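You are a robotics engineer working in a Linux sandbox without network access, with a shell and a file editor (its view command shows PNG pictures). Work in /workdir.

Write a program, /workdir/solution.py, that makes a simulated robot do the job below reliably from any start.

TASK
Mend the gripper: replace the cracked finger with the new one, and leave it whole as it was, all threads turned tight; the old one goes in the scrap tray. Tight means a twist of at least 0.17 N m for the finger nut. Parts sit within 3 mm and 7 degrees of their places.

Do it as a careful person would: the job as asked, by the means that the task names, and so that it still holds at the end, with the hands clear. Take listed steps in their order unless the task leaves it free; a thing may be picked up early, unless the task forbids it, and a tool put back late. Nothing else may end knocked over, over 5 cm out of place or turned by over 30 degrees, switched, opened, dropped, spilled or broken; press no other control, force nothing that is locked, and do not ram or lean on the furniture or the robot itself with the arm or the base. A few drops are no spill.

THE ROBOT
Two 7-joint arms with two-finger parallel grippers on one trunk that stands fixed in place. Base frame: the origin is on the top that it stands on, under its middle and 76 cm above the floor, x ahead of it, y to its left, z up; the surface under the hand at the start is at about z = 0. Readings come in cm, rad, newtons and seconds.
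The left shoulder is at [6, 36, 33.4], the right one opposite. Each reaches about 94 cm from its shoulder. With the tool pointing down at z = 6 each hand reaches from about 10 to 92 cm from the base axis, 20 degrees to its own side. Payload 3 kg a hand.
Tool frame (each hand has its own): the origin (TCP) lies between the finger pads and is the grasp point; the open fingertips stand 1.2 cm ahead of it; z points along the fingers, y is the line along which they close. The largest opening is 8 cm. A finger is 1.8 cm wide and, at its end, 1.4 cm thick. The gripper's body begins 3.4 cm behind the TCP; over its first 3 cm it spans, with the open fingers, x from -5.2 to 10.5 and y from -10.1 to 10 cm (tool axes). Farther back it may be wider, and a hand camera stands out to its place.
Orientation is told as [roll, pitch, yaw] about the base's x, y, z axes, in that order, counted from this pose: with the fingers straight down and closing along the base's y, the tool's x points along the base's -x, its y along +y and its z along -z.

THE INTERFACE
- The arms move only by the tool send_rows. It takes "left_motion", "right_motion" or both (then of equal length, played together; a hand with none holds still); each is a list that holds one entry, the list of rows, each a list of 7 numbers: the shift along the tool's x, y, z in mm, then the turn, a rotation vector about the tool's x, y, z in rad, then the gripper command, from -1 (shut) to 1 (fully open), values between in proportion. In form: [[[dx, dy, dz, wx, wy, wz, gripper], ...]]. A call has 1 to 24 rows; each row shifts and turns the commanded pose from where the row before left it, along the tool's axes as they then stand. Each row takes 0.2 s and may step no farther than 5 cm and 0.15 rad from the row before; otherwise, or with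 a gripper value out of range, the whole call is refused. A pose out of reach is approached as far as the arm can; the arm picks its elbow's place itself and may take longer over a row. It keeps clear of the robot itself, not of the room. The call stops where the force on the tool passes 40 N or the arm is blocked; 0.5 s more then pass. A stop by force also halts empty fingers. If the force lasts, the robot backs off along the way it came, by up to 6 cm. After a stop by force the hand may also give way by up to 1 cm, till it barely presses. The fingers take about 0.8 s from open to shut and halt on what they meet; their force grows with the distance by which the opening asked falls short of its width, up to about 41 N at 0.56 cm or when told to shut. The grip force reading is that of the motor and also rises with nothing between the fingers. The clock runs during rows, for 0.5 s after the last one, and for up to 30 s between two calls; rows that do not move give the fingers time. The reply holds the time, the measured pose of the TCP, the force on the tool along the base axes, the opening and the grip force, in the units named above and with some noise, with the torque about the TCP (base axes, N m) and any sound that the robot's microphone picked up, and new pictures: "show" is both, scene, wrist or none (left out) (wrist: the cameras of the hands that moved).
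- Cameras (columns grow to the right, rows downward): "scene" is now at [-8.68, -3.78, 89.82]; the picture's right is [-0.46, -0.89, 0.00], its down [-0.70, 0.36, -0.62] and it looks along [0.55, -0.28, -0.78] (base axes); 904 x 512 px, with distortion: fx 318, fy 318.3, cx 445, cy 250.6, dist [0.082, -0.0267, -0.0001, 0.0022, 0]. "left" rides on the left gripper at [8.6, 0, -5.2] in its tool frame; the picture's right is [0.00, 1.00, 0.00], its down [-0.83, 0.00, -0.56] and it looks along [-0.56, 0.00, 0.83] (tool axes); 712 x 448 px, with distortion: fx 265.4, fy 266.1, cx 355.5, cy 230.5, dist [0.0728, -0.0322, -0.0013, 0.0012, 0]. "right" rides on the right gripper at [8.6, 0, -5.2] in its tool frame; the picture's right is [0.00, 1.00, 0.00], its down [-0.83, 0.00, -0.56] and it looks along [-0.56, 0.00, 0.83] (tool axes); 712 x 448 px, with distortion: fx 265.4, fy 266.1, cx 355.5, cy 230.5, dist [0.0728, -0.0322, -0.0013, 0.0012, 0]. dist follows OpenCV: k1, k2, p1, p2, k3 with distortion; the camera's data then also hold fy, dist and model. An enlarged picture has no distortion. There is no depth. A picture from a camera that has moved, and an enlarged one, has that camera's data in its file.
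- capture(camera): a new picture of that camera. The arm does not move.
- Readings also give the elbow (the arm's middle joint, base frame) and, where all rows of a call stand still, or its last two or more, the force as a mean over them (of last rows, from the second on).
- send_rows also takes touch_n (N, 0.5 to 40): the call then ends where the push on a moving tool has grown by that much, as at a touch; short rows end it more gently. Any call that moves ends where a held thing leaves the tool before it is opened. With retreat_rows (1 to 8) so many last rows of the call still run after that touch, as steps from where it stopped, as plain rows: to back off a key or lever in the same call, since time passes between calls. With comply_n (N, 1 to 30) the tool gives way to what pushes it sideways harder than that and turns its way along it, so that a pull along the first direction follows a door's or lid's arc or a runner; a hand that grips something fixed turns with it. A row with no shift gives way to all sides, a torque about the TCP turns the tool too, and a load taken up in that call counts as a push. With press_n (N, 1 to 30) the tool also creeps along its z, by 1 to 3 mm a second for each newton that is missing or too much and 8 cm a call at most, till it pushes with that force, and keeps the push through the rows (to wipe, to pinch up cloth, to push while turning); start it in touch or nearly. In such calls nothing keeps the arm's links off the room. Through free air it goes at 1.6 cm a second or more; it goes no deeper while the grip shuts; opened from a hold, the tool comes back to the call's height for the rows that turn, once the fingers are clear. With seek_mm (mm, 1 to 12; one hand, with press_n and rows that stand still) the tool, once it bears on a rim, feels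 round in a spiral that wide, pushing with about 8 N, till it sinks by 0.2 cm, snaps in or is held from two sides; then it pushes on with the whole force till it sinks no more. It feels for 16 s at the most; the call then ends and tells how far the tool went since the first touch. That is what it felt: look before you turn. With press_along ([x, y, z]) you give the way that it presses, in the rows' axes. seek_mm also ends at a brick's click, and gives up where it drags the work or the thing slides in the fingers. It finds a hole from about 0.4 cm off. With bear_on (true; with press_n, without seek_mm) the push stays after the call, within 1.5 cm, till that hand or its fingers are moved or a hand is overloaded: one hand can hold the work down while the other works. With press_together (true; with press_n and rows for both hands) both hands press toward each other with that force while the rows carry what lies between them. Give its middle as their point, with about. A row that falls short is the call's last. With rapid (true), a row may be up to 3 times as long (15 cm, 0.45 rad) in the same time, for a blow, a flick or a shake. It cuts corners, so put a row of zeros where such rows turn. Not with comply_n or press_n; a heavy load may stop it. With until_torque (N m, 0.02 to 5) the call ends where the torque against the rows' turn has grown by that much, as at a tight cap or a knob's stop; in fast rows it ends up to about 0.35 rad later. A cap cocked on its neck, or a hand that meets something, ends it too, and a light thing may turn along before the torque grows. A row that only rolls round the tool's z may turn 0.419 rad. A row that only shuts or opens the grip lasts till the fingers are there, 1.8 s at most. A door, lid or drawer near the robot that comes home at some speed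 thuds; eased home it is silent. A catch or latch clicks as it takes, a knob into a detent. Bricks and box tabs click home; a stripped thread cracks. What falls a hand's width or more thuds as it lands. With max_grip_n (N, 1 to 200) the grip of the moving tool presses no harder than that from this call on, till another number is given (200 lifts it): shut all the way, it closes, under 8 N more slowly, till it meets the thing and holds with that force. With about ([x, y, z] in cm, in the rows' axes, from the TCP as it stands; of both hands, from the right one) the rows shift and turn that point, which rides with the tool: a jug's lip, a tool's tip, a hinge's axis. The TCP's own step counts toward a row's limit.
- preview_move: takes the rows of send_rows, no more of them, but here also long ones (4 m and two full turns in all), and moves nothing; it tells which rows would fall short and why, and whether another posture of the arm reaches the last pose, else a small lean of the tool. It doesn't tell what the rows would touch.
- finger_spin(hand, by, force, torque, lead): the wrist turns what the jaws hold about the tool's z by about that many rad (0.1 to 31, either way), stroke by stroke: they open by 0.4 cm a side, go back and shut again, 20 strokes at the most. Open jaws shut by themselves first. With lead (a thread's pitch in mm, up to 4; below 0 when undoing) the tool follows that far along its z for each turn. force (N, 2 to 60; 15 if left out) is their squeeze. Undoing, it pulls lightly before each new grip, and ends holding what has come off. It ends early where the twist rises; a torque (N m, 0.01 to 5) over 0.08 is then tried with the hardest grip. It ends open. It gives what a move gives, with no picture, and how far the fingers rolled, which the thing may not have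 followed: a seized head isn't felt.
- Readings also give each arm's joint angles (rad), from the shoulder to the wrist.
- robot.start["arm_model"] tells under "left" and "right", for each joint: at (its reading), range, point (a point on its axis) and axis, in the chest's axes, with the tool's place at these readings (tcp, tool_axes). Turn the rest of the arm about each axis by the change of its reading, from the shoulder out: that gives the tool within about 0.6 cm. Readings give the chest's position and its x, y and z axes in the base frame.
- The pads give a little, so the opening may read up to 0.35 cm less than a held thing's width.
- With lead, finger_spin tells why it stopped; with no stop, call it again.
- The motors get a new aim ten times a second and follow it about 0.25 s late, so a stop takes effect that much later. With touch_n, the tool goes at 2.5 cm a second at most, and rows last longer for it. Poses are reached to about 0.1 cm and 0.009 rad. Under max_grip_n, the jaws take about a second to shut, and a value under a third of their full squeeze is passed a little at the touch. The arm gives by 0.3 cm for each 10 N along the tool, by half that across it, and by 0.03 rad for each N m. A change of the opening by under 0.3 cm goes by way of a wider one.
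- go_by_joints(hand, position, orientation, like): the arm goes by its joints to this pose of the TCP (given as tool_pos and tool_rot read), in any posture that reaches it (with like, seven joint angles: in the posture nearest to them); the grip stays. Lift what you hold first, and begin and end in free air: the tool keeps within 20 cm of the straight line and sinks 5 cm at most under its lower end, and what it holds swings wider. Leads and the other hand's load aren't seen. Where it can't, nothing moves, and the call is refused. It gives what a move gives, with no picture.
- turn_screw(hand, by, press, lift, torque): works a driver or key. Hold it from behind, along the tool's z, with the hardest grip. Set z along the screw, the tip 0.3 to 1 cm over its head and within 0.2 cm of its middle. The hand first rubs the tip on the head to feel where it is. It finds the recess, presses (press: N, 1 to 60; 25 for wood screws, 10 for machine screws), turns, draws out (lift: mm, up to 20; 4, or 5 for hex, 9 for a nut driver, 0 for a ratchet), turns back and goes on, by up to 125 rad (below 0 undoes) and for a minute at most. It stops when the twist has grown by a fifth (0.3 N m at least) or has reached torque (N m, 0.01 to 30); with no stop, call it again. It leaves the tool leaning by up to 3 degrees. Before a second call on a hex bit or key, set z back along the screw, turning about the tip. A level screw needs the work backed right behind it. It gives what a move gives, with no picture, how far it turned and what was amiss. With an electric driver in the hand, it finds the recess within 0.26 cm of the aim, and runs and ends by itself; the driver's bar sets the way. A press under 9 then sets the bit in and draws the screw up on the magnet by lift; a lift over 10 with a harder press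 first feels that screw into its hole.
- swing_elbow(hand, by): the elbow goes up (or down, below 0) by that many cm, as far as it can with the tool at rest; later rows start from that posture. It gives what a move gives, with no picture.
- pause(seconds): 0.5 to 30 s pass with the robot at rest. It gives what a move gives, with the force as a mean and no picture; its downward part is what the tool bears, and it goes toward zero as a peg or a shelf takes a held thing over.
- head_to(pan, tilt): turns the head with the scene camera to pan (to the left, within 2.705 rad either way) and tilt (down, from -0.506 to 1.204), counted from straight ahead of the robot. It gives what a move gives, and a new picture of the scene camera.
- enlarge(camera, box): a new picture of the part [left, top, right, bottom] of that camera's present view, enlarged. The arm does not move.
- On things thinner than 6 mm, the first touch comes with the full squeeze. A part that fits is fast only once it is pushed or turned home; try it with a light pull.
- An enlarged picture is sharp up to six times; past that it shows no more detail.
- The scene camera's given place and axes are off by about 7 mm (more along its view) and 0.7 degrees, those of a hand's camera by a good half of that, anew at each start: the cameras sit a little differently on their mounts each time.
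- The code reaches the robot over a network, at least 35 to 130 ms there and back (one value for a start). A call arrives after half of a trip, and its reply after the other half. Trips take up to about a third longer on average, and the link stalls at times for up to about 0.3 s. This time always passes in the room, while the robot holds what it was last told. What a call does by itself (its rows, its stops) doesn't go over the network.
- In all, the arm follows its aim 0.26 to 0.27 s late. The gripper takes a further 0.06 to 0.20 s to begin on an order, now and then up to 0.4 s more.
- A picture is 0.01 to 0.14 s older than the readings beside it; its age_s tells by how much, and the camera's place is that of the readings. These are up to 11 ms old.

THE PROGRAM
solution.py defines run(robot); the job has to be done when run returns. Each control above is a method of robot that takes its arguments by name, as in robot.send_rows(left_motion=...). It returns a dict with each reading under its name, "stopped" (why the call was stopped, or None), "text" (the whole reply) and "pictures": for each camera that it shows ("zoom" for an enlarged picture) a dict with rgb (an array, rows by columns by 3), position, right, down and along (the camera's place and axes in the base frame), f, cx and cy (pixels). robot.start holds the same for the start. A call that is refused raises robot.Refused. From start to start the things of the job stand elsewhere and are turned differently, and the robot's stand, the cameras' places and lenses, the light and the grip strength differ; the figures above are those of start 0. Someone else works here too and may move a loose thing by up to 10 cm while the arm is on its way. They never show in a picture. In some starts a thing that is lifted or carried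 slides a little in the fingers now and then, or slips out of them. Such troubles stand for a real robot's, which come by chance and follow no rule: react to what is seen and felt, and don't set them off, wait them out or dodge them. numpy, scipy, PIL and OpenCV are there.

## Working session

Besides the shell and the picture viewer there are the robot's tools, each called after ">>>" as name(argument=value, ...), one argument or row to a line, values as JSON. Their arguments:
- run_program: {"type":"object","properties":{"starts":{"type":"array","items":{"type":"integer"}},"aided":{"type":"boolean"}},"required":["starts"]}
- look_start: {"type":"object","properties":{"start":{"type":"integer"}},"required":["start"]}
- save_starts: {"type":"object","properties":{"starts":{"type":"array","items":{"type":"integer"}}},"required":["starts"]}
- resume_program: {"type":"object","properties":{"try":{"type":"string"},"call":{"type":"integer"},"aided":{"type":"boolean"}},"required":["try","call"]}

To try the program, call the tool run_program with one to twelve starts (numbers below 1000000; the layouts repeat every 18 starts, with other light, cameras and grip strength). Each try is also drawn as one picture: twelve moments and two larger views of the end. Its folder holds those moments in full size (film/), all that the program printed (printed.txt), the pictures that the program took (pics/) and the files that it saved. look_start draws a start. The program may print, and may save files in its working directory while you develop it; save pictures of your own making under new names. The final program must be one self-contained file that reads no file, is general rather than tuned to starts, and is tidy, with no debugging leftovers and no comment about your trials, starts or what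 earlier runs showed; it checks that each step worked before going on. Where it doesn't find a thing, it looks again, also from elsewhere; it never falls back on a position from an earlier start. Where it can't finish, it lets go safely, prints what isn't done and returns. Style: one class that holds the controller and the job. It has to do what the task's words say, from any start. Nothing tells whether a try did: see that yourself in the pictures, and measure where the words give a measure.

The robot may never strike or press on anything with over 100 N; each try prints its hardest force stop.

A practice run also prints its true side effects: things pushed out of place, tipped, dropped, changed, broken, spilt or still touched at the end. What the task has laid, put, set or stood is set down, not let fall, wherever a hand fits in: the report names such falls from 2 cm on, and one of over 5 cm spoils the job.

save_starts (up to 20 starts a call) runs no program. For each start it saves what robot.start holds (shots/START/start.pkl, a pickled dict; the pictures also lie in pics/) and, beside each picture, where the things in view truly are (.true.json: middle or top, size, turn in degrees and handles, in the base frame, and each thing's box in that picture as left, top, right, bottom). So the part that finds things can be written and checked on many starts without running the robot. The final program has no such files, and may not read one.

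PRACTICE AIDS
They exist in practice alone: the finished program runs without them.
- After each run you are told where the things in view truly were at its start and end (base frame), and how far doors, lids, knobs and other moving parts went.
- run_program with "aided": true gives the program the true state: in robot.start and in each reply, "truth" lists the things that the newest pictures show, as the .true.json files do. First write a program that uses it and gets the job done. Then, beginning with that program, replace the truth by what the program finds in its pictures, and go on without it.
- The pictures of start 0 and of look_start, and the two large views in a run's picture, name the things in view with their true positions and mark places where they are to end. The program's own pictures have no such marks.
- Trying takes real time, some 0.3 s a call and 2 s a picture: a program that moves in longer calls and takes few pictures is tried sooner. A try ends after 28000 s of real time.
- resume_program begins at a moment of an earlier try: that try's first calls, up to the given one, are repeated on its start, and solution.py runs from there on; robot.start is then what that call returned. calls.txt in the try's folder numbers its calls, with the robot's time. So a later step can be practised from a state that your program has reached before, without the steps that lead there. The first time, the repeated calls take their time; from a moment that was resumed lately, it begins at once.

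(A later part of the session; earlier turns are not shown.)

```bash
cd /workdir; python3 -c "
import pickle,json
for s in range(18):
    d=pickle.load(open(f'shots/{s}/start.pkl','rb'))
    print('=====',s,d['left_tool_pos'],d['left_tool_rot'],d['right_tool_pos'],d['right_tool_rot'],d['chest position'],d['head pan, tilt'], d['pictures']['scene']['position'], d['arm_model']['left']['point'][0], d['pictures']['scene']['rgb'].shape,d['pictures']['left']['rgb'].shape, d['pictures']['left']['f'],d['pictures']['scene']['f'])
    seen={}
    for c in ['scene','left','right']:
        for t in json.load(open(f'shots/{s}/pics/000_{c}.true.json'))['things']:
            if 'centre' in t: seen[(t['name'],tuple(t['centre']))]=t
    for k,t in sorted(seen.items()):
        print('  ',t['name'],t['centre'],t['size'],t['yaw'],t['tilt'],t['foot_top_z'])
"
```

```text
===== 0 [55.14, -7.68, 31.97] [0.0, 0.0, 0.0] [37.32, -38.83, 31.81] [0.0, 0.0, 0.0] [0.01, -0.01, 33.41] [-0.476, 0.901] [-8.68 -3.78 89.82] [6.0, 36.0, 0.0] (512, 904, 3) (448, 712, 3) 265.4 318.0
   clamp bar [47.9, -30.6, 11.1] [1.8, 6.6, 1.2] 45.0 0 [10.5, 11.7]
   clamp bar [57.5, -21.1, 11.1] [1.8, 6.6, 1.2] 45.0 0 [10.5, 11.7]
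   cracked finger [56.2, -22.3, 12.9] [6.6, 6.6, 6.4] 45.0 0 [9.7, 16.1]
   finger nut [46.2, -29.0, 13.3] [2.4, 2.4, 3.2] 45.0 0 [11.7, 14.9]
   finger nut [49.5, -32.2, 13.3] [2.4, 2.4, 3.2] 45.0 0 [11.7, 14.9]
   finger nut [55.9, -19.4, 13.3] [2.4, 2.4, 3.2] 45.0 0 [11.7, 14.9]
   finger nut [59.1, -22.6, 13.3] [2.4, 2.4, 3.2] 45.0 0 [11.7, 14.9]
   gripper [52.7, -25.8, 6.9] [18.8, 10.0, 12.0] 45.0 0 [0.9, 12.9]
   gripper leaflet [27.4, -4.4, 13.3] [42.0, 19.3, 26.5] 30.0 0 [0.0, 26.5]
   gripper service board [54.8, -27.9, 0.5] [56.0, 28.0, 0.9] 45.0 0 [0.0, 0.9]
   new finger [49.1, -29.3, 12.9] [6.6, 6.6, 6.4] -135.0 0 [9.7, 16.1]
   new finger [65.5, -36.0, 4.1] [6.6, 6.6, 6.4] -168.0 0 [0.9, 7.3]
   scrap tray [39.6, -41.7, 2.4] [12.0, 17.0, 3.0] 45.0 0 [0.9, 3.9]
   small screwdriver [54.2, 23.9, 0.7] [11.2, 1.3, 1.5] 92.0 0 [0.0, 1.5]
   toy eggplant [68.9, 15.5, 1.6] [9.1, 3.2, 3.1] 54.0 0 [0.0, 3.1]
===== 1 [48.52, -0.64, 35.46] [0.0, 0.0, 0.0] [45.57, -47.74, 36.82] [0.0, 0.0, 0.0] [0.01, 0.01, 33.41] [-0.367, 0.918] [-8.57 -2.85 89.93] [6.0, 36.0, 0.0] (512, 904, 3) (448, 712, 3) 265.4 418.7
   clamp bar [47.9, -30.6, 11.1] [1.8, 6.6, 1.2] 45.0 0 [10.5, 11.7]
   clamp bar [57.5, -21.1, 11.1] [1.8, 6.6, 1.2] 45.0 0 [10.5, 11.7]
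   cracked finger [56.2, -22.3, 12.9] [6.6, 6.6, 6.4] 45.0 0 [9.7, 16.1]
   finger nut [46.2, -29.0, 13.3] [2.4, 2.4, 3.2] 45.0 0 [11.7, 14.9]
   finger nut [49.5, -32.3, 13.3] [2.4, 2.4, 3.2] 45.0 0 [11.7, 14.9]
   finger nut [55.9, -19.4, 13.3] [2.4, 2.4, 3.2] 45.0 0 [11.7, 14.9]
   finger nut [59.1, -22.6, 13.3] [2.4, 2.4, 3.2] 45.0 0 [11.7, 14.9]
   gripper [52.7, -25.8, 6.9] [18.8, 10.0, 12.0] 45.0 0 [0.9, 12.9]
   gripper leaflet [28.8, -5.3, 13.3] [42.0, 19.3, 26.5] 56.0 0 [0.0, 26.5]
   gripper service board [54.8, -27.9, 0.5] [56.0, 28.0, 0.9] 45.0 0 [0.0, 0.9]
   marker [39.9, 24.5, 0.9] [11.6, 1.8, 1.8] 128.0 0 [0.0, 1.8]
   new finger [49.1, -29.4, 12.9] [6.6, 6.6, 6.4] -135.0 0 [9.7, 16.1]
   new finger [75.5, -12.8, 4.1] [6.6, 6.6, 6.4] -9.0 0 [0.9, 7.3]
   scrap tray [39.6, -41.7, 2.4] [12.0, 17.0, 3.0] 45.0 0 [0.9, 3.9]
   small screwdriver [54.2, 23.9, 0.7] [11.2, 1.3, 1.5] 92.0 0 [0.0, 1.5]
===== 2 [48.49, 1.52, 36.88] [0.0, 0.0, 0.0] [34.96, -42.31, 32.59] [0.0, 0.0, 0.0] [0.0, -0.01, 33.39] [-0.253, 0.93] [-8.38 -1.97 89.82] [6.0, 36.0, 0.0] (512, 904, 3) (448, 712, 3) 265.4 309.7
   clamp bar [47.9, -30.6, 11.1] [1.8, 6.6, 1.2] 45.0 0 [10.5, 11.7]
   clamp bar [57.5, -21.1, 11.1] [1.8, 6.6, 1.2] 45.0 0 [10.5, 11.7]
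   cracked finger [56.2, -22.3, 12.9] [6.6, 6.6, 6.4] 45.0 0 [9.7, 16.1]
   finger nut [46.2, -29.0, 13.3] [2.4, 2.4, 3.2] 45.0 0 [11.7, 14.9]
   finger nut [49.5, -32.2, 13.3] [2.4, 2.4, 3.2] 45.0 0 [11.7, 14.9]
   finger nut [55.9, -19.4, 13.3] [2.4, 2.4, 3.2] 45.0 0 [11.7, 14.9]
   finger nut [59.1, -22.6, 13.3] [2.4, 2.4, 3.2] 45.0 0 [11.7, 14.9]
   gripper [52.7, -25.8, 6.9] [18.8, 10.0, 12.0] 45.0 0 [0.9, 12.9]
   gripper leaflet [42.3, -3.7, 13.3] [42.0, 19.3, 26.5] 45.0 0 [0.0, 26.5]
   gripper service board [54.8, -27.9, 0.5] [56.0, 28.0, 0.9] 45.0 0 [0.0, 0.9]
   marker [39.9, 24.5, 0.9] [11.6, 1.8, 1.8] 128.0 0 [0.0, 1.8]
   new finger [49.1, -29.3, 12.9] [6.6, 6.6, 6.4] -135.0 0 [9.7, 16.1]
   new finger [77.1, -10.9, 4.1] [6.6, 6.6, 6.4] 9.0 0 [0.9, 7.3]
   scrap tray [39.6, -41.7, 2.4] [12.0, 17.0, 3.0] 45.0 0 [0.9, 3.9]
   small screwdriver [54.2, 23.9, 0.7] [11.2, 1.3, 1.5] 92.0 0 [0.0, 1.5]
===== 3 [55.74, -5.31, 34.13] [0.0, 0.0, 0.0] [38.94, -54.74, 30.73] [0.0, 0.0, 0.0] [-0.01, 0.01, 33.41] [-0.34, 0.942] [-8.66 -2.6  89.73] [6.0, 36.0, 0.0] (512, 904, 3) (448, 712, 3) 265.4 333.8
   clamp bar [47.9, -30.6, 11.1] [1.8, 6.6, 1.2] 45.0 0 [10.5, 11.7]
   clamp bar [57.5, -21.1, 11.1] [1.8, 6.6, 1.2] 45.0 0 [10.5, 11.7]
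   cracked finger [56.2, -22.3, 12.9] [6.6, 6.6, 6.4] 45.0 0 [9.7, 16.1]
   finger nut [46.2, -29.0, 13.3] [2.4, 2.4, 3.2] 45.0 0 [11.7, 14.9]
   finger nut [49.5, -32.3, 13.3] [2.4, 2.4, 3.2] 45.0 0 [11.7, 14.9]
   finger nut [55.9, -19.4, 13.3] [2.4, 2.4, 3.2] 45.0 0 [11.7, 14.9]
   finger nut [59.1, -22.6, 13.3] [2.4, 2.4, 3.2] 45.0 0 [11.7, 14.9]
   gripper [52.7, -25.8, 6.9] [18.8, 10.0, 12.0] 45.0 0 [0.9, 12.9]
   gripper leaflet [23.6, -7.4, 13.3] [42.0, 19.3, 26.5] 33.0 0 [0.0, 26.5]
   gripper service board [54.8, -27.9, 0.5] [56.0, 28.0, 0.9] 45.0 0 [0.0, 0.9]
   new finger [49.1, -29.4, 12.9] [6.6, 6.6, 6.4] -135.0 0 [9.7, 16.1]
   new finger [65.7, -32.7, 4.1] [6.6, 6.6, 6.4] -28.0 0 [0.9, 7.3]
   scrap tray [39.6, -41.7, 2.4] [12.0, 17.0, 3.0] 45.0 0 [0.9, 3.9]
   small screwdriver [54.2, 23.9, 0.7] [11.2, 1.3, 1.5] 92.0 0 [0.0, 1.5]
   toy eggplant [68.9, 15.5, 1.6] [9.1, 3.2, 3.1] 54.0 0 [0.0, 3.1]
===== 4 [57.46, -3.94, 29.95] [0.0, 0.0, 0.0] [39.54, -39.63, 37.65] [0.0, 0.0, 0.0] [0.01, -0.01, 33.4] [-0.712, 1.052] [-10.68  -4.6   88.91] [6.0, 36.0, 0.0] (512, 904, 3) (448, 712, 3) 265.4 341.1
   clamp bar [47.9, -30.6, 11.1] [1.8, 6.6, 1.2] 45.0 0 [10.5, 11.7]
   clamp bar [57.5, -21.1, 11.1] [1.8, 6.6, 1.2] 45.0 0 [10.5, 11.7]
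   cracked finger [56.2, -22.3, 12.9] [6.6, 6.6, 6.4] 45.0 0 [9.7, 16.1]
   finger nut [46.2, -29.0, 13.3] [2.4, 2.4, 3.2] 45.0 0 [11.7, 14.9]
   finger nut [49.5, -32.2, 13.3] [2.4, 2.4, 3.2] 45.0 0 [11.7, 14.9]
   finger nut [55.9, -19.4, 13.3] [2.4, 2.4, 3.2] 45.0 0 [11.7, 14.9]
   finger nut [59.1, -22.6, 13.3] [2.4, 2.4, 3.2] 45.0 0 [11.7, 14.9]
   gripper [52.7, -25.8, 6.9] [18.8, 10.0, 12.0] 45.0 0 [0.9, 12.9]
   gripper leaflet [25.5, -5.4, 13.3] [42.0, 19.3, 26.5] 30.0 0 [0.0, 26.5]
   gripper service board [54.8, -27.9, 0.5] [56.0, 28.0, 0.9] 45.0 0 [0.0, 0.9]
   new finger [49.1, -29.3, 12.9] [6.6, 6.6, 6.4] -135.0 0 [9.7, 16.1]
   new finger [66.3, -16.4, 4.1] [6.6, 6.6, 6.4] 89.0 0 [0.9, 7.3]
   scrap tray [39.6, -41.7, 2.4] [12.0, 17.0, 3.0] 45.0 0 [0.9, 3.9]
   small screwdriver [54.2, 23.9, 0.7] [11.2, 1.3, 1.5] 92.0 0 [0.0, 1.5]
   toy eggplant [68.9, 15.5, 1.6] [9.1, 3.2, 3.1] 54.0 0 [0.0, 3.1]
===== 5 [63.85, 2.38, 33.71] [0.0, 0.0, 0.0] [44.46, -49.53, 36.41] [0.0, 0.0, 0.0] [-0.01, -0.0, 33.41] [-0.456, 0.937] [-8.98 -3.45 89.77] [6.0, 36.0, 0.0] (512, 904, 3) (448, 712, 3) 265.4 363.7
   clamp bar [47.9, -30.6, 11.1] [1.8, 6.6, 1.2] 45.0 0 [10.5, 11.7]
   clamp bar [57.5, -21.1, 11.1] [1.8, 6.6, 1.2] 45.0 0 [10.5, 11.7]
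   cracked finger [56.2, -22.3, 12.9] [6.6, 6.6, 6.4] 45.0 0 [9.7, 16.1]
   finger nut [46.2, -29.0, 13.3] [2.4, 2.4, 3.2] 45.0 0 [11.7, 14.9]
   finger nut [49.5, -32.3, 13.3] [2.4, 2.4, 3.2] 45.0 0 [11.7, 14.9]
   finger nut [55.9, -19.4, 13.3] [2.4, 2.4, 3.2] 45.0 0 [11.7, 14.9]
   finger nut [59.1, -22.6, 13.3] [2.4, 2.4, 3.2] 45.0 0 [11.7, 14.9]
   gripper [52.7, -25.8, 6.9] [18.8, 10.0, 12.0] 45.0 0 [0.9, 12.9]
   gripper service board [54.8, -27.9, 0.5] [56.0, 28.0, 0.9] 45.0 0 [0.0, 0.9]
   new finger [49.1, -29.4, 12.9] [6.6, 6.6, 6.4] -135.0 0 [9.7, 16.1]
   new finger [78.2, -11.3, 4.1] [6.6, 6.6, 6.4] 39.0 0 [0.9, 7.3]
   scrap tray [39.6, -41.7, 2.4] [12.0, 17.0, 3.0] 45.0 0 [0.9, 3.9]
   small screwdriver [54.2, 23.9, 0.7] [11.2, 1.3, 1.5] 92.0 0 [0.0, 1.5]
   toy carrot [70.2, 25.7, 2.0] [11.4, 4.0, 4.0] 115.0 0 [0.0, 4.0]
   toy eggplant [68.9, 15.5, 1.6] [9.1, 3.2, 3.1] 54.0 0 [0.0, 3.1]
===== 6 [53.13, 1.59, 32.98] [0.0, 0.0, -0.002] [38.1, -48.31, 33.41] [0.0, 0.0, 0.0] [-0.0, 0.01, 33.4] [-0.632, 1.004] [-10.04  -4.36  89.26] [6.0, 36.0, 0.0] (512, 904, 3) (448, 712, 3) 265.4 318.9
   clamp bar [47.9, -30.6, 11.1] [1.8, 6.6, 1.2] 45.0 0 [10.5, 11.7]
   clamp bar [57.5, -21.1, 11.1] [1.8, 6.6, 1.2] 45.0 0 [10.5, 11.7]
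   cracked finger [56.2, -22.3, 12.9] [6.6, 6.6, 6.4] 45.0 0 [9.7, 16.1]
   finger nut [46.2, -29.0, 13.3] [2.4, 2.4, 3.2] 45.0 0 [11.7, 14.9]
   finger nut [49.5, -32.3, 13.3] [2.4, 2.4, 3.2] 45.0 0 [11.7, 14.9]
   finger nut [55.9, -19.4, 13.3] [2.4, 2.4, 3.2] 45.0 0 [11.7, 14.9]
   finger nut [59.1, -22.6, 13.3] [2.4, 2.4, 3.2] 45.0 0 [11.7, 14.9]
   gripper [52.7, -25.8, 6.9] [18.8, 10.0, 12.0] 45.0 0 [0.9, 12.9]
   gripper leaflet [26.3, -7.7, 13.3] [42.0, 19.3, 26.5] 51.0 0 [0.0, 26.5]
   marker [39.9, 24.5, 0.9] [11.6, 1.8, 1.8] 128.0 0 [0.0, 1.8]
   new finger [49.1, -29.4, 12.9] [6.6, 6.6, 6.4] -135.0 0 [9.7, 16.1]
   new finger [64.1, -13.5, 4.1] [6.6, 6.6, 6.4] -97.0 0 [0.9, 7.3]
   scrap tray [39.6, -41.7, 2.4] [12.0, 17.0, 3.0] 45.0 0 [0.9, 3.9]
   small screwdriver [54.2, 23.9, 0.7] [11.2, 1.3, 1.5] 92.0 0 [0.0, 1.5]
   toy eggplant [68.9, 15.5, 1.6] [9.1, 3.2, 3.1] 54.0 0 [0.0, 3.1]
===== 7 [48.35, -3.54, 38.12] [0.0, 0.0, 0.0] [34.49, -47.12, 35.45] [0.0, 0.0, 0.0] [-0.01, 0.0, 33.4] [-0.375, 0.93] [-8.68 -2.89 89.83] [6.0, 36.0, 0.0] (512, 904, 3) (448, 712, 3) 265.4 425.2
   clamp bar [47.9, -30.6, 11.1] [1.8, 6.6, 1.2] 45.0 0 [10.5, 11.7]
   clamp bar [57.5, -21.1, 11.1] [1.8, 6.6, 1.2] 45.0 0 [10.5, 11.7]
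   cracked finger [56.2, -22.3, 12.9] [6.6, 6.6, 6.4] 45.0 0 [9.7, 16.1]
   finger nut [46.2, -29.0, 13.3] [2.4, 2.4, 3.2] 45.0 0 [11.7, 14.9]
   finger nut [49.5, -32.3, 13.3] [2.4, 2.4, 3.2] 45.0 0 [11.7, 14.9]
   finger nut [55.9, -19.4, 13.3] [2.4, 2.4, 3.2] 45.0 0 [11.7, 14.9]
   finger nut [59.1, -22.6, 13.3] [2.4, 2.4, 3.2] 45.0 0 [11.7, 14.9]
   gripper [52.7, -25.8, 6.9] [18.8, 10.0, 12.0] 45.0 0 [0.9, 12.9]
   gripper leaflet [22.4, -5.6, 13.3] [42.0, 19.3, 26.5] 41.0 0 [0.0, 26.5]
   gripper service board [54.8, -27.9, 0.5] [56.0, 28.0, 0.9] 45.0 0 [0.0, 0.9]
   new finger [49.1, -29.4, 12.9] [6.6, 6.6, 6.4] -135.0 0 [9.7, 16.1]
   new finger [65.8, -17.9, 4.1] [6.6, 6.6, 6.4] 147.0 0 [0.9, 7.3]
   scrap tray [39.6, -41.7, 2.4] [12.0, 17.0, 3.0] 45.0 0 [0.9, 3.9]
===== 8 [51.56, 0.94, 36.1] [0.0, 0.0, 0.0] [39.99, -42.6, 40.08] [0.0, 0.0, 0.0] [0.01, 0.0, 33.41] [-0.396, 0.918] [-8.67 -3.07 89.91] [6.0, 36.0, 0.0] (512, 904, 3) (448, 712, 3) 265.4 321.7
   clamp bar [47.9, -30.6, 11.1] [1.8, 6.6, 1.2] 45.0 0 [10.5, 11.7]
   clamp bar [57.5, -21.1, 11.1] [1.8, 6.6, 1.2] 45.0 0 [10.5, 11.7]
   cracked finger [56.2, -22.3, 12.9] [6.6, 6.6, 6.4] 45.0 0 [9.7, 16.1]
   finger nut [46.2, -29.0, 13.3] [2.4, 2.4, 3.2] 45.0 0 [11.7, 14.9]
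   finger nut [49.5, -32.2, 13.3] [2.4, 2.4, 3.2] 45.0 0 [11.7, 14.9]
   finger nut [55.9, -19.4, 13.3] [2.4, 2.4, 3.2] 45.0 0 [11.7, 14.9]
   finger nut [59.1, -22.6, 13.3] [2.4, 2.4, 3.2] 45.0 0 [11.7, 14.9]
   gripper [52.7, -25.8, 6.9] [18.8, 10.0, 12.0] 45.0 0 [0.9, 12.9]
   gripper leaflet [26.4, -1.6, 13.3] [42.0, 19.3, 26.5] 41.0 0 [0.0, 26.5]
   marker [39.9, 24.5, 0.9] [11.6, 1.8, 1.8] 128.0 0 [0.0, 1.8]
   new finger [49.1, -29.3, 12.9] [6.6, 6.6, 6.4] -135.0 0 [9.7, 16.1]
   new finger [67.1, -15.5, 4.1] [6.6, 6.6, 6.4] -168.0 0 [0.9, 7.3]
   scrap tray [39.6, -41.7, 2.4] [12.0, 17.0, 3.0] 45.0 0 [0.9, 3.9]
   small screwdriver [54.2, 23.9, 0.7] [11.2, 1.3, 1.5] 92.0 0 [0.0, 1.5]
   toy eggplant [68.9, 15.5, 1.6] [9.1, 3.2, 3.1] 54.0 0 [0.0, 3.1]
===== 9 [62.89, -5.3, 30.53] [0.0, 0.0, 0.0] [36.57, -48.86, 38.53] [0.0, 0.0, 0.0] [-0.01, 0.01, 33.4] [-0.525, 0.986] [-9.52 -3.76 89.39] [6.0, 36.0, 0.0] (512, 904, 3) (448, 712, 3) 265.4 309.6
   clamp bar [47.9, -30.6, 11.1] [1.8, 6.6, 1.2] 45.0 0 [10.5, 11.7]
   clamp bar [57.5, -21.1, 11.1] [1.8, 6.6, 1.2] 44.0 0 [10.5, 11.7]
   cracked finger [56.2, -22.3, 12.9] [6.6, 6.6, 6.4] 45.0 0 [9.7, 16.1]
   finger nut [46.2, -29.0, 13.3] [2.4, 2.4, 3.2] 45.0 0 [11.7, 14.9]
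   finger nut [49.5, -32.3, 13.3] [2.4, 2.4, 3.2] 45.0 0 [11.7, 14.9]
   finger nut [55.9, -19.4, 13.3] [2.4, 2.4, 3.2] 45.0 0 [11.7, 14.9]
   finger nut [59.1, -22.6, 13.3] [2.4, 2.4, 3.2] 45.0 0 [11.7, 14.9]
   gripper [52.7, -25.8, 6.9] [18.8, 10.0, 12.0] 45.0 0 [0.9, 12.9]
   gripper service board [54.8, -27.9, 0.5] [56.0, 28.0, 0.9] 45.0 0 [0.0, 0.9]
   new finger [49.1, -29.4, 12.9] [6.6, 6.6, 6.4] -135.0 0 [9.7, 16.1]
   new finger [65.1, -10.1, 4.1] [6.6, 6.6, 6.4] 105.0 0 [0.9, 7.3]
   scrap tray [39.6, -41.7, 2.4] [12.0, 17.0, 3.0] 45.0 0 [0.9, 3.9]
   small screwdriver [54.2, 23.9, 0.7] [11.2, 1.3, 1.5] 92.0 0 [0.0, 1.5]
   toy carrot [70.2, 25.7, 2.0] [11.4, 4.0, 4.0] 115.0 0 [0.0, 4.0]
   toy eggplant [68.9, 15.5, 1.6] [9.1, 3.2, 3.1] 54.0 0 [0.0, 3.1]
===== 10 [60.11, -1.04, 31.2] [0.0, 0.0, 0.0] [35.96, -45.4, 39.52] [0.0, 0.0, 0.0] [0.0, 0.01, 33.42] [-0.349, 0.949] [-8.71 -2.65 89.68] [6.0, 36.0, 0.0] (512, 904, 3) (448, 712, 3) 265.4 338.1
   clamp bar [47.9, -30.6, 11.1] [1.8, 6.6, 1.2] 45.0 0 [10.5, 11.7]
   clamp bar [57.5, -21.1, 11.1] [1.8, 6.6, 1.2] 45.0 0 [10.5, 11.7]
   cracked finger [56.2, -22.3, 12.9] [6.6, 6.6, 6.4] 45.0 0 [9.7, 16.1]
   finger nut [46.2, -29.0, 13.3] [2.4, 2.4, 3.2] 45.0 0 [11.7, 14.9]
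   finger nut [49.5, -32.3, 13.3] [2.4, 2.4, 3.2] 45.0 0 [11.7, 14.9]
   finger nut [55.9, -19.4, 13.3] [2.4, 2.4, 3.2] 45.0 0 [11.7, 14.9]
   finger nut [59.1, -22.6, 13.3] [2.4, 2.4, 3.2] 45.0 0 [11.7, 14.9]
   gripper [52.7, -25.8, 6.9] [18.8, 10.0, 12.0] 45.0 0 [0.9, 12.9]
   gripper leaflet [28.6, -4.9, 13.3] [42.0, 19.3, 26.5] 42.0 0 [0.0, 26.5]
   gripper service board [54.8, -27.9, 0.5] [56.0, 28.0, 0.9] 45.0 0 [0.0, 0.9]
   new finger [49.1, -29.4, 12.9] [6.6, 6.6, 6.4] -135.0 0 [9.7, 16.1]
   new finger [59.7, -34.1, 4.1] [6.6, 6.6, 6.4] -131.0 0 [0.9, 7.3]
   scrap tray [39.6, -41.7, 2.4] [12.0, 17.0, 3.0] 45.0 0 [0.9, 3.9]
   small screwdriver [54.2, 23.9, 0.7] [11.2, 1.3, 1.5] 92.0 0 [0.0, 1.5]
   toy eggplant [68.9, 15.5, 1.6] [9.1, 3.2, 3.1] 54.0 0 [0.0, 3.1]
===== 11 [48.24, -5.12, 35.97] [0.0, 0.0, 0.0] [39.8, -54.12, 31.06] [0.0, 0.0, 0.0] [0.01, -0.01, 33.39] [-0.469, 0.925] [-8.95 -3.57 89.86] [6.0, 36.0, 0.0] (512, 904, 3) (448, 712, 3) 265.4 348.4
   clamp bar [47.9, -30.6, 11.1] [1.8, 6.6, 1.2] 45.0 0 [10.5, 11.7]
   clamp bar [57.5, -21.1, 11.1] [1.8, 6.6, 1.2] 45.0 0 [10.5, 11.7]
   cracked finger [56.2, -22.3, 12.9] [6.6, 6.6, 6.4] 45.0 0 [9.7, 16.1]
   finger nut [46.2, -29.0, 13.3] [2.4, 2.4, 3.2] 45.0 0 [11.7, 14.9]
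   finger nut [49.5, -32.3, 13.3] [2.4, 2.4, 3.2] 45.0 0 [11.7, 14.9]
   finger nut [55.9, -19.4, 13.3] [2.4, 2.4, 3.2] 45.0 0 [11.7, 14.9]
   finger nut [59.1, -22.6, 13.3] [2.4, 2.4, 3.2] 45.0 0 [11.7, 14.9]
   gripper [52.7, -25.8, 6.9] [18.8, 10.0, 12.0] 45.0 0 [0.9, 12.9]
   gripper leaflet [30.1, -3.6, 13.3] [42.0, 19.3, 26.5] 37.0 0 [0.0, 26.5]
   gripper service board [54.8, -27.9, 0.5] [56.0, 28.0, 0.9] 45.0 0 [0.0, 0.9]
   new finger [49.1, -29.4, 12.9] [6.6, 6.6, 6.4] -135.0 0 [9.7, 16.1]
   new finger [71.3, -22.5, 4.1] [6.6, 6.6, 6.4] -139.0 0 [0.9, 7.3]
   scrap tray [39.6, -41.7, 2.4] [12.0, 17.0, 3.0] 45.0 0 [0.9, 3.9]
===== 12 [48.25, -5.09, 40.76] [0.0, 0.0, 0.0] [40.71, -43.35, 38.54] [0.0, 0.0, 0.0] [-0.02, 0.0, 33.41] [-0.749, 0.949] [-10.33  -5.27  89.67] [6.0, 36.0, 0.0] (512, 904, 3) (448, 712, 3) 265.4 359.6
   clamp bar [47.9, -30.6, 11.1] [1.8, 6.6, 1.2] 45.0 0 [10.5, 11.7]
   clamp bar [57.5, -21.1, 11.1] [1.8, 6.6, 1.2] 45.0 0 [10.5, 11.7]
   cracked finger [56.2, -22.3, 12.9] [6.6, 6.6, 6.4] 45.0 0 [9.7, 16.1]
   finger nut [46.2, -29.0, 13.3] [2.4, 2.4, 3.2] 45.0 0 [11.7, 14.9]
   finger nut [49.5, -32.3, 13.3] [2.4, 2.4, 3.2] 45.0 0 [11.7, 14.9]
   finger nut [55.9, -19.4, 13.3] [2.4, 2.4, 3.2] 45.0 0 [11.7, 14.9]
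   finger nut [59.1, -22.6, 13.3] [2.4, 2.4, 3.2] 45.0 0 [11.7, 14.9]
   gripper [52.7, -25.8, 6.9] [18.8, 10.0, 12.0] 45.0 0 [0.9, 12.9]
   gripper leaflet [27.9, -2.0, 13.3] [42.0, 19.3, 26.5] 34.0 0 [0.0, 26.5]
   gripper service board [54.8, -27.9, 0.5] [56.0, 28.0, 0.9] 45.0 0 [0.0, 0.9]
   new finger [49.1, -29.4, 12.9] [6.6, 6.6, 6.4] -135.0 0 [9.7, 16.1]
   new finger [75.7, -23.8, 4.1] [6.6, 6.6, 6.4] 65.0 0 [0.9, 7.3]
   scrap tray [39.6, -41.7, 2.4] [12.0, 17.0, 3.0] 45.0 0 [0.9, 3.9]
===== 13 [48.28, -4.73, 37.22] [0.0, 0.0, 0.0] [36.7, -53.45, 34.42] [0.0, 0.0, 0.0] [0.0, -0.0, 33.38] [-0.84, 0.876] [-10.52  -6.11  90.27] [6.0, 36.0, 0.0] (512, 904, 3) (448, 712, 3) 265.4 348.3
   clamp bar [47.9, -30.6, 11.1] [1.8, 6.6, 1.2] 45.0 0 [10.5, 11.7]
   clamp bar [57.5, -21.1, 11.1] [1.8, 6.6, 1.2] 45.0 0 [10.5, 11.7]
   cracked finger [56.2, -22.3, 12.9] [6.6, 6.6, 6.4] 45.0 0 [9.7, 16.1]
   finger nut [46.2, -29.0, 13.3] [2.4, 2.4, 3.2] 45.0 0 [11.7, 14.9]
   finger nut [49.5, -32.3, 13.3] [2.4, 2.4, 3.2] 45.0 0 [11.7, 14.9]
   finger nut [55.9, -19.4, 13.3] [2.4, 2.4, 3.2] 45.0 0 [11.7, 14.9]
   finger nut [59.1, -22.6, 13.3] [2.4, 2.4, 3.2] 45.0 0 [11.7, 14.9]
   gripper [52.7, -25.8, 6.9] [18.8, 10.0, 12.0] 45.0 0 [0.9, 12.9]
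   gripper leaflet [24.5, -7.0, 13.3] [42.0, 19.3, 26.5] 52.0 0 [0.0, 26.5]
   gripper service board [54.8, -27.9, 0.5] [56.0, 28.0, 0.9] 45.0 0 [0.0, 0.9]
   new finger [49.1, -29.4, 12.9] [6.6, 6.6, 6.4] -135.0 0 [9.7, 16.1]
   new finger [58.1, -36.8, 4.1] [6.6, 6.6, 6.4] -171.0 0 [0.9, 7.3]
   scrap tray [39.6, -41.7, 2.4] [12.0, 17.0, 3.0] 45.0 0 [0.9, 3.9]
===== 14 [48.3, -4.59, 36.74] [-0.001, 0.0, 0.0] [43.81, -53.95, 35.49] [0.0, 0.0, 0.0] [0.0, 0.03, 33.41] [-0.407, 0.922] [-8.72 -3.13 89.89] [6.0, 36.0, 0.0] (512, 904, 3) (448, 712, 3) 265.4 381.2
   clamp bar [47.9, -30.6, 11.1] [1.8, 6.6, 1.2] 45.0 0 [10.5, 11.7]
   clamp bar [57.4, -21.0, 11.1] [1.8, 6.6, 1.2] 45.0 0 [10.5, 11.7]
   cracked finger [56.2, -22.3, 12.9] [6.6, 6.6, 6.4] 45.0 0 [9.7, 16.1]
   finger nut [46.2, -29.0, 13.3] [2.4, 2.4, 3.2] 45.0 0 [11.7, 14.9]
   finger nut [49.5, -32.3, 13.3] [2.4, 2.4, 3.2] 45.0 0 [11.7, 14.9]
   finger nut [55.9, -19.4, 13.3] [2.4, 2.4, 3.2] 45.0 0 [11.7, 14.9]
   finger nut [59.1, -22.6, 13.3] [2.4, 2.4, 3.2] 45.0 0 [11.7, 14.9]
   gripper [52.7, -25.8, 6.9] [18.8, 10.0, 12.0] 45.0 0 [0.9, 12.9]
   gripper leaflet [29.8, -1.5, 13.3] [42.0, 19.3, 26.5] 46.0 0 [0.0, 26.5]
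   gripper service board [54.8, -27.9, 0.5] [56.0, 28.0, 0.9] 45.0 0 [0.0, 0.9]
   new finger [49.1, -29.4, 12.9] [6.6, 6.6, 6.4] -135.0 0 [9.7, 16.1]
   new finger [63.2, -9.9, 4.1] [6.6, 6.6, 6.4] -137.0 0 [0.9, 7.3]
   scrap tray [39.6, -41.7, 2.4] [12.0, 17.0, 3.0] 45.0 0 [0.9, 3.9]
===== 15 [54.75, -10.01, 36.87] [0.0, 0.0, 0.0] [30.82, -45.62, 33.34] [0.0, 0.0, 0.0] [-0.01, 0.0, 33.39] [-0.625, 0.714] [-8.66 -5.29 91.65] [6.0, 36.0, 0.0] (512, 904, 3) (448, 712, 3) 265.4 343.6
   clamp bar [47.9, -30.6, 11.1] [1.8, 6.6, 1.2] 45.0 0 [10.5, 11.7]
   clamp bar [57.5, -21.1, 11.1] [1.8, 6.6, 1.2] 45.0 0 [10.5, 11.7]
   cracked finger [56.2, -22.3, 12.9] [6.6, 6.6, 6.4] 45.0 0 [9.7, 16.1]
   finger nut [46.2, -29.0, 13.3] [2.4, 2.4, 3.2] 45.0 0 [11.7, 14.9]
   finger nut [49.5, -32.3, 13.3] [2.4, 2.4, 3.2] 45.0 0 [11.7, 14.9]
   finger nut [55.9, -19.4, 13.3] [2.4, 2.4, 3.2] 45.0 0 [11.7, 14.9]
   finger nut [59.1, -22.6, 13.3] [2.4, 2.4, 3.2] 45.0 0 [11.7, 14.9]
   gripper [52.7, -25.8, 6.9] [18.8, 10.0, 12.0] 45.0 0 [0.9, 12.9]
   gripper leaflet [26.8, -1.5, 13.3] [42.0, 19.3, 26.5] 32.0 0 [0.0, 26.5]
   gripper service board [54.8, -27.9, 0.5] [56.0, 28.0, 0.9] 45.0 0 [0.0, 0.9]
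   new finger [49.1, -29.4, 12.9] [6.6, 6.6, 6.4] -135.0 0 [9.7, 16.1]
   new finger [66.0, -31.9, 4.1] [6.6, 6.6, 6.4] -109.0 0 [0.9, 7.3]
   scrap tray [39.6, -41.7, 2.4] [12.0, 17.0, 3.0] 45.0 0 [0.9, 3.9]
===== 16 [53.94, -6.38, 37.77] [0.0, 0.0, 0.0] [35.91, -50.3, 36.71] [0.0, 0.0, 0.0] [0.02, -0.01, 33.4] [-0.476, 0.934] [-9.02 -3.59 89.8 ] [6.0, 36.0, 0.0] (512, 904, 3) (448, 712, 3) 265.4 421.2
   clamp bar [47.9, -30.6, 11.1] [1.8, 6.6, 1.2] 45.0 0 [10.5, 11.7]
   clamp bar [57.5, -21.1, 11.1] [1.8, 6.6, 1.2] 45.0 0 [10.5, 11.7]
   cracked finger [56.2, -22.3, 12.9] [6.6, 6.6, 6.4] 45.0 0 [9.7, 16.1]
   finger nut [46.2, -29.0, 13.3] [2.4, 2.4, 3.2] 45.0 0 [11.7, 14.9]
   finger nut [49.5, -32.3, 13.3] [2.4, 2.4, 3.2] 45.0 0 [11.7, 14.9]
   finger nut [55.9, -19.4, 13.3] [2.4, 2.4, 3.2] 45.0 0 [11.7, 14.9]
   finger nut [59.1, -22.6, 13.3] [2.4, 2.4, 3.2] 45.0 0 [11.7, 14.9]
   gripper [52.7, -25.8, 6.9] [18.8, 10.0, 12.0] 45.0 0 [0.9, 12.9]
   gripper leaflet [41.7, -3.5, 13.3] [42.0, 19.3, 26.5] 44.0 0 [0.0, 26.5]
   gripper service board [54.8, -27.9, 0.5] [56.0, 28.0, 0.9] 45.0 0 [0.0, 0.9]
   new finger [49.1, -29.4, 12.9] [6.6, 6.6, 6.4] -135.0 0 [9.7, 16.1]
   new finger [65.9, -15.9, 4.1] [6.6, 6.6, 6.4] -66.0 0 [0.9, 7.3]
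   scrap tray [39.6, -41.7, 2.4] [12.0, 17.0, 3.0] 45.0 0 [0.9, 3.9]
===== 17 [47.96, -7.31, 35.41] [0.0, 0.0, 0.0] [39.37, -55.81, 32.27] [0.0, 0.0, 0.0] [0.01, 0.01, 33.4] [-0.709, 0.874] [-9.77 -5.35 90.28] [6.0, 36.0, 0.0] (512, 904, 3) (448, 712, 3) 265.4 354.8
   clamp bar [47.9, -30.6, 11.1] [1.8, 6.6, 1.2] 45.0 0 [10.5, 11.7]
   clamp bar [57.5, -21.1, 11.1] [1.8, 6.6, 1.2] 45.0 0 [10.5, 11.7]
   cracked finger [56.2, -22.3, 12.9] [6.6, 6.6, 6.4] 45.0 0 [9.7, 16.1]
   finger nut [46.2, -29.0, 13.3] [2.4, 2.4, 3.2] 45.0 0 [11.7, 14.9]
   finger nut [49.5, -32.3, 13.3] [2.4, 2.4, 3.2] 45.0 0 [11.7, 14.9]
   finger nut [55.9, -19.4, 13.3] [2.4, 2.4, 3.2] 45.0 0 [11.7, 14.9]
   finger nut [59.1, -22.6, 13.3] [2.4, 2.4, 3.2] 45.0 0 [11.7, 14.9]
   gripper [52.7, -25.8, 6.9] [18.8, 10.0, 12.0] 45.0 0 [0.9, 12.9]
   gripper leaflet [27.0, -5.9, 13.3] [42.0, 19.3, 26.5] 48.0 0 [0.0, 26.5]
   gripper service board [54.8, -27.9, 0.5] [56.0, 28.0, 0.9] 45.0 0 [0.0, 0.9]
   new finger [49.1, -29.4, 12.9] [6.6, 6.6, 6.4] -135.0 0 [9.7, 16.1]
   new finger [82.1, -17.6, 4.1] [6.6, 6.6, 6.4] -151.0 0 [0.9, 7.3]
   scrap tray [39.6, -41.7, 2.4] [12.0, 17.0, 3.0] 45.0 0 [0.9, 3.9]
```

```bash
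cd /workdir; python3 -c "
import pickle,numpy as np,cv2
ims=[]
for s in range(18):
    d=pickle.load(open(f'shots/{s}/start.pkl','rb'))
    im=d['pictures']['scene']['rgb'][:,:,::-1].copy()
    im=cv2.resize(im,(904,512))
    cv2.putText(im,str(s),(10,30),0,1,(0,0,255),2)
    ims.append(im)
for k in range(3):
    cv2.imwrite(f'pics/scenes{k}.png',np.vstack([np.hstack(ims[k*6+2*i:k*6+2*i+2]) for i in range(3)]))
"
```

```text
(no output)
```

View /workdir/pics/scenes0.png

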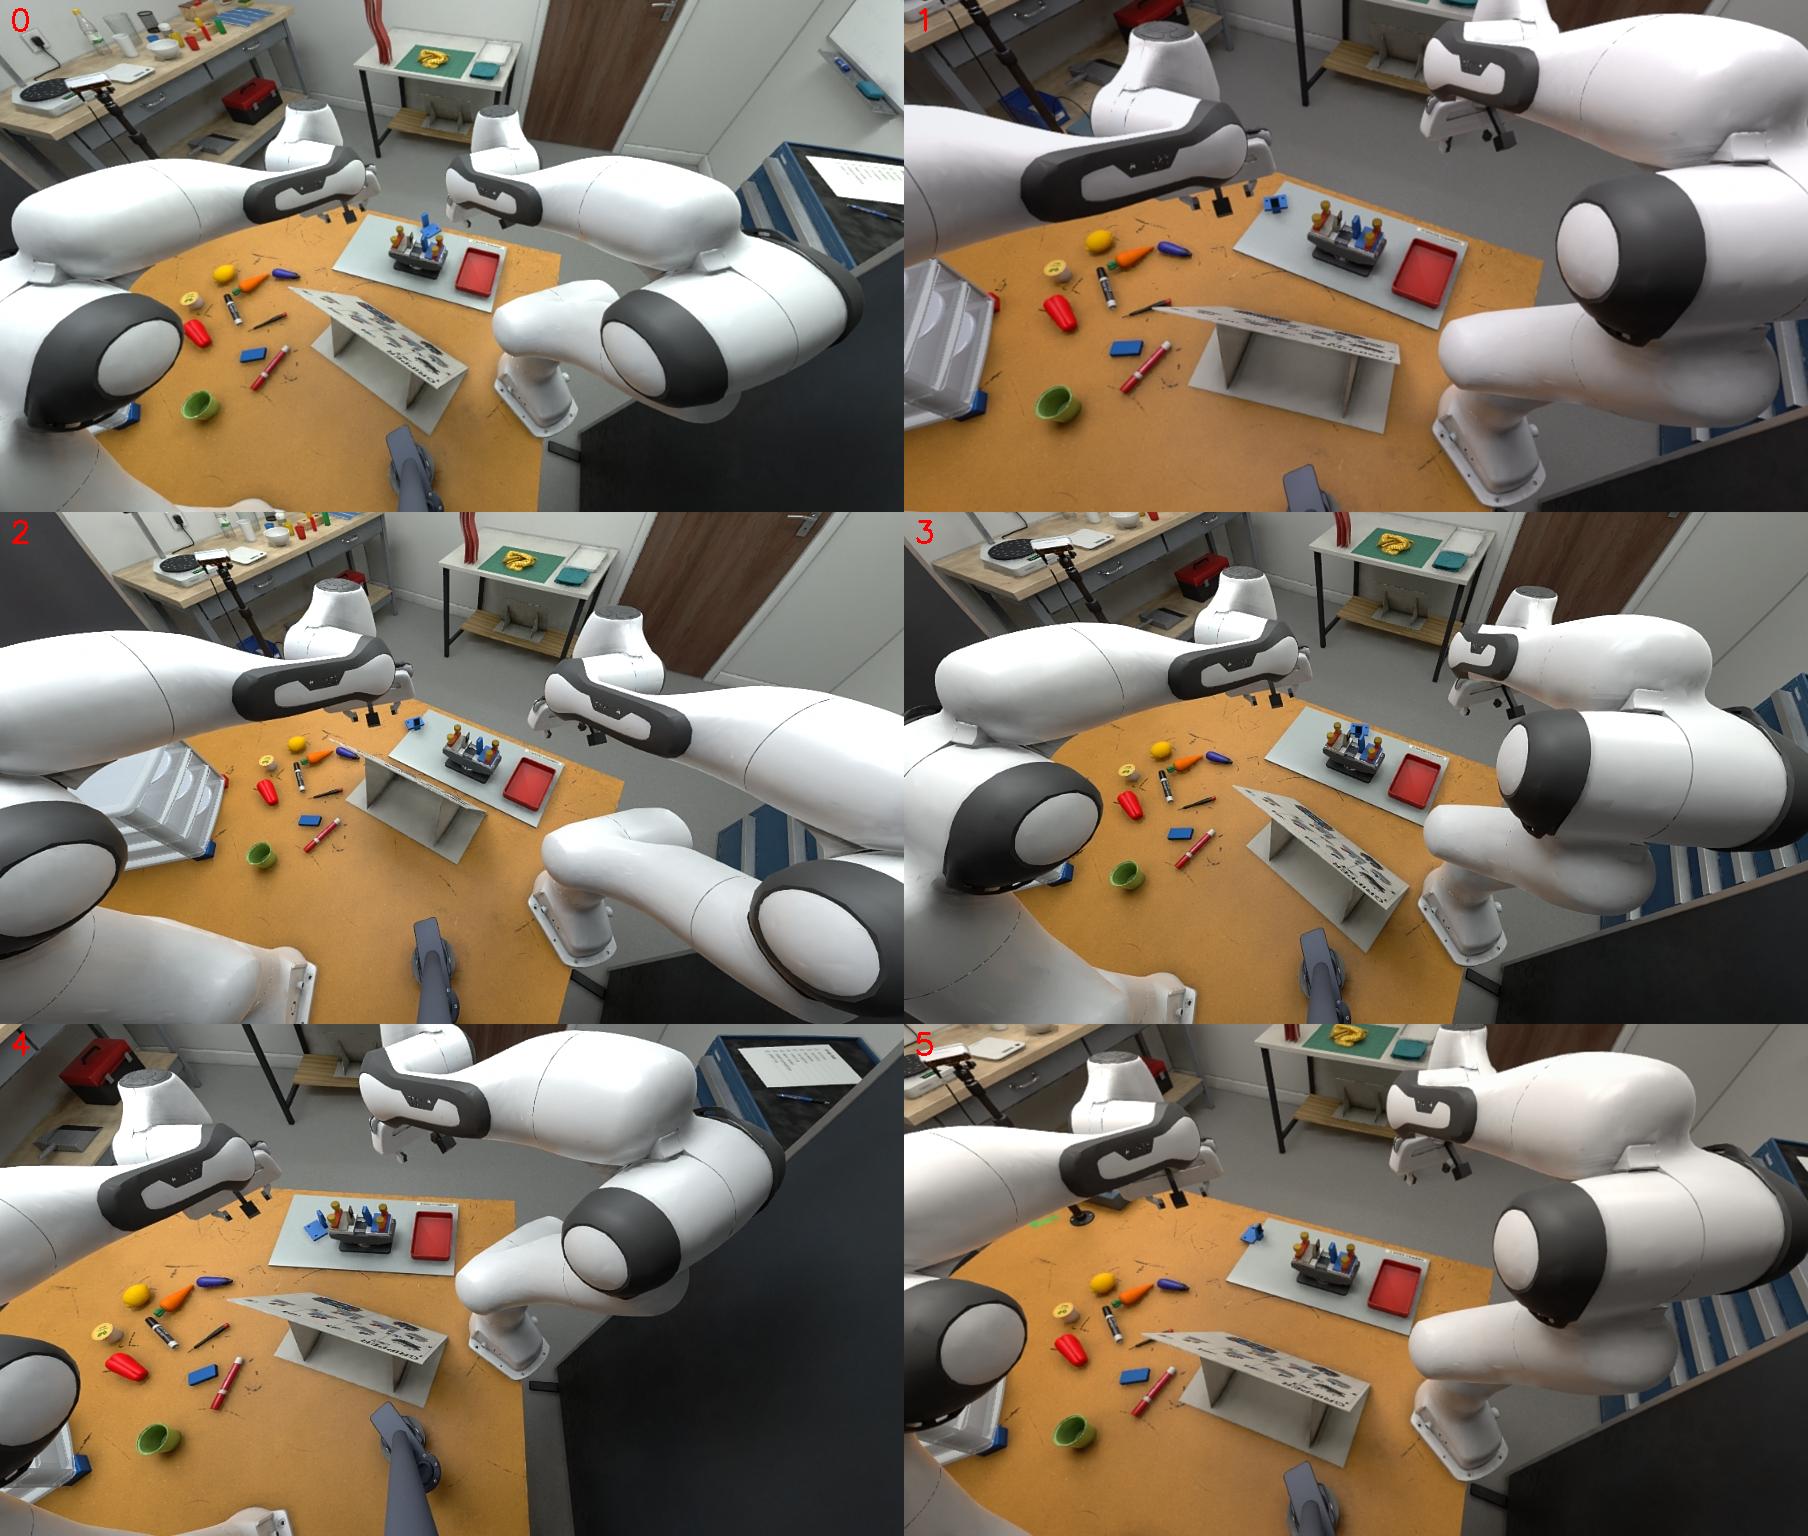

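```bash
mkdir -p /workdir/dev; cd /workdir; cat > dev/base.py <<'EOF'
import numpy as np, cv2, json, pickle
from scipy.spatial.transform import Rotation as Rot
R0 = np.diag([-1.0, 1.0, -1.0])
def rot(rpy): return Rot.from_euler('xyz', rpy).as_matrix() @ R0
class B:
    def __init__(s, robot):
        s.r = robot; s.last = robot.start
        s.cmd = {h: (np.array(s.last[h+'_tool_pos'], float), rot(s.last[h+'_tool_rot'])) for h in ('left','right')}
        s.g = {h: (s.last[h+'_grip_width']/4-1 if s.last[h+'_gripper_force']<2 else -1) for h in ('left','right')}
        for h in s.g: s.g[h]=float(np.clip(s.g[h],-1,1))
    def pose(s, h): return np.array(s.last[h+'_tool_pos'], float), rot(s.last[h+'_tool_rot'])
    def sync(s,h): s.cmd[h]=s.pose(h)
    def move(s, h, p=None, R=None, g=None, step=4.0, turn=0.14, extra=0, **kw):
        p0, Ra = s.cmd[h]
        p = p0 if p is None else np.array(p, float); R = Ra if R is None else R
        if g is not None: s.g[h] = g
        w = Rot.from_matrix(Ra.T @ R).as_rotvec()
        n = int(max(1, np.ceil(np.linalg.norm(p-p0)/step), np.ceil(np.linalg.norm(w)/turn)))
        rows=[]; Rc=Ra
        for i in range(n):
            rows.append([float(v) for v in (*(Rc.T@(p-p0)*10/n), *(w/n), s.g[h])])
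            Rc = Rc @ Rot.from_rotvec(w/n).as_matrix()
        rows += [[0,0,0,0,0,0,s.g[h]]]*extra
        for i in range(0,len(rows),24):
            s.last = s.r.send_rows(**{h+'_motion':[rows[i:i+24]]}, **kw)
            if s.last['stopped']:
                print('STOP', s.last['stopped']); s.sync(h); return s.last
        s.cmd[h]=(p,R)
        return s.last
    def show(s,h,tag=''):
        l=s.last
        print(tag, 't',l['t'],'pos',l[h+'_tool_pos'],'rot',l[h+'_tool_rot'],'F',l[h+'_ft_force'],'T',l[h+'_ft_torque'],'w',l[h+'_grip_width'],'gf',l[h+'_gripper_force'],'q',l[h+'_joint angles'], l['stopped'])
EOF
cat > dev/e1.py <<'EOF'
def look(b,h,target,yaw,pitch,dist,zoom=True):
    R=Rot.from_euler('z',yaw).as_matrix()@Rot.from_euler('y',pitch).as_matrix()@R0
    al=R@np.array([-0.562,0,0.827])
    cam=np.array(target)-al*dist
    p=cam-R@np.array([8.6,0,-5.2])
    b.move(h,p,R,extra=2); b.show(h)
    print(b.r.capture(camera=h)['text'][-600:])
    if zoom: print(b.r.enlarge(camera=h,box=[256,160,456,300])['text'][-600:])
def run(robot):
    b=B(robot)
    b.move('left',[40,35,45])
    c=[52.7,-25.8,11]
    b.move('right',[45,-35,36])
    look(b,'right',[57,-21.5,12],np.radians(-45),0.0,26)
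    look(b,'right',[57,-21.5,12],np.radians(45),0.0,26)
    look(b,'right',[57,-21.5,12],np.radians(45),0.59,30)
    look(b,'right',[52.7,-25.8,12],np.radians(-45),0.59,30)
    look(b,'right',[65.5,-36,3],np.radians(-45),0.2,30)
    b.move('right',[50,-30,36],rot([0,0,0]))
    b.move('right',[50,-30,36],rot([0,0,1.2]))
    look(b,'right',[27.4,-4.4,13],np.radians(120),-0.35,42,zoom=False)
    robot.enlarge(camera='right',box=[180,100,530,350])
    robot.enlarge(camera='right',box=[180,100,360,230])
    robot.enlarge(camera='right',box=[350,100,530,230])
    robot.enlarge(camera='right',box=[180,220,360,350])
    robot.enlarge(camera='right',box=[350,220,530,350])
EOF
cat dev/base.py dev/e1.py > solution.py
```

```text
(no output)
```

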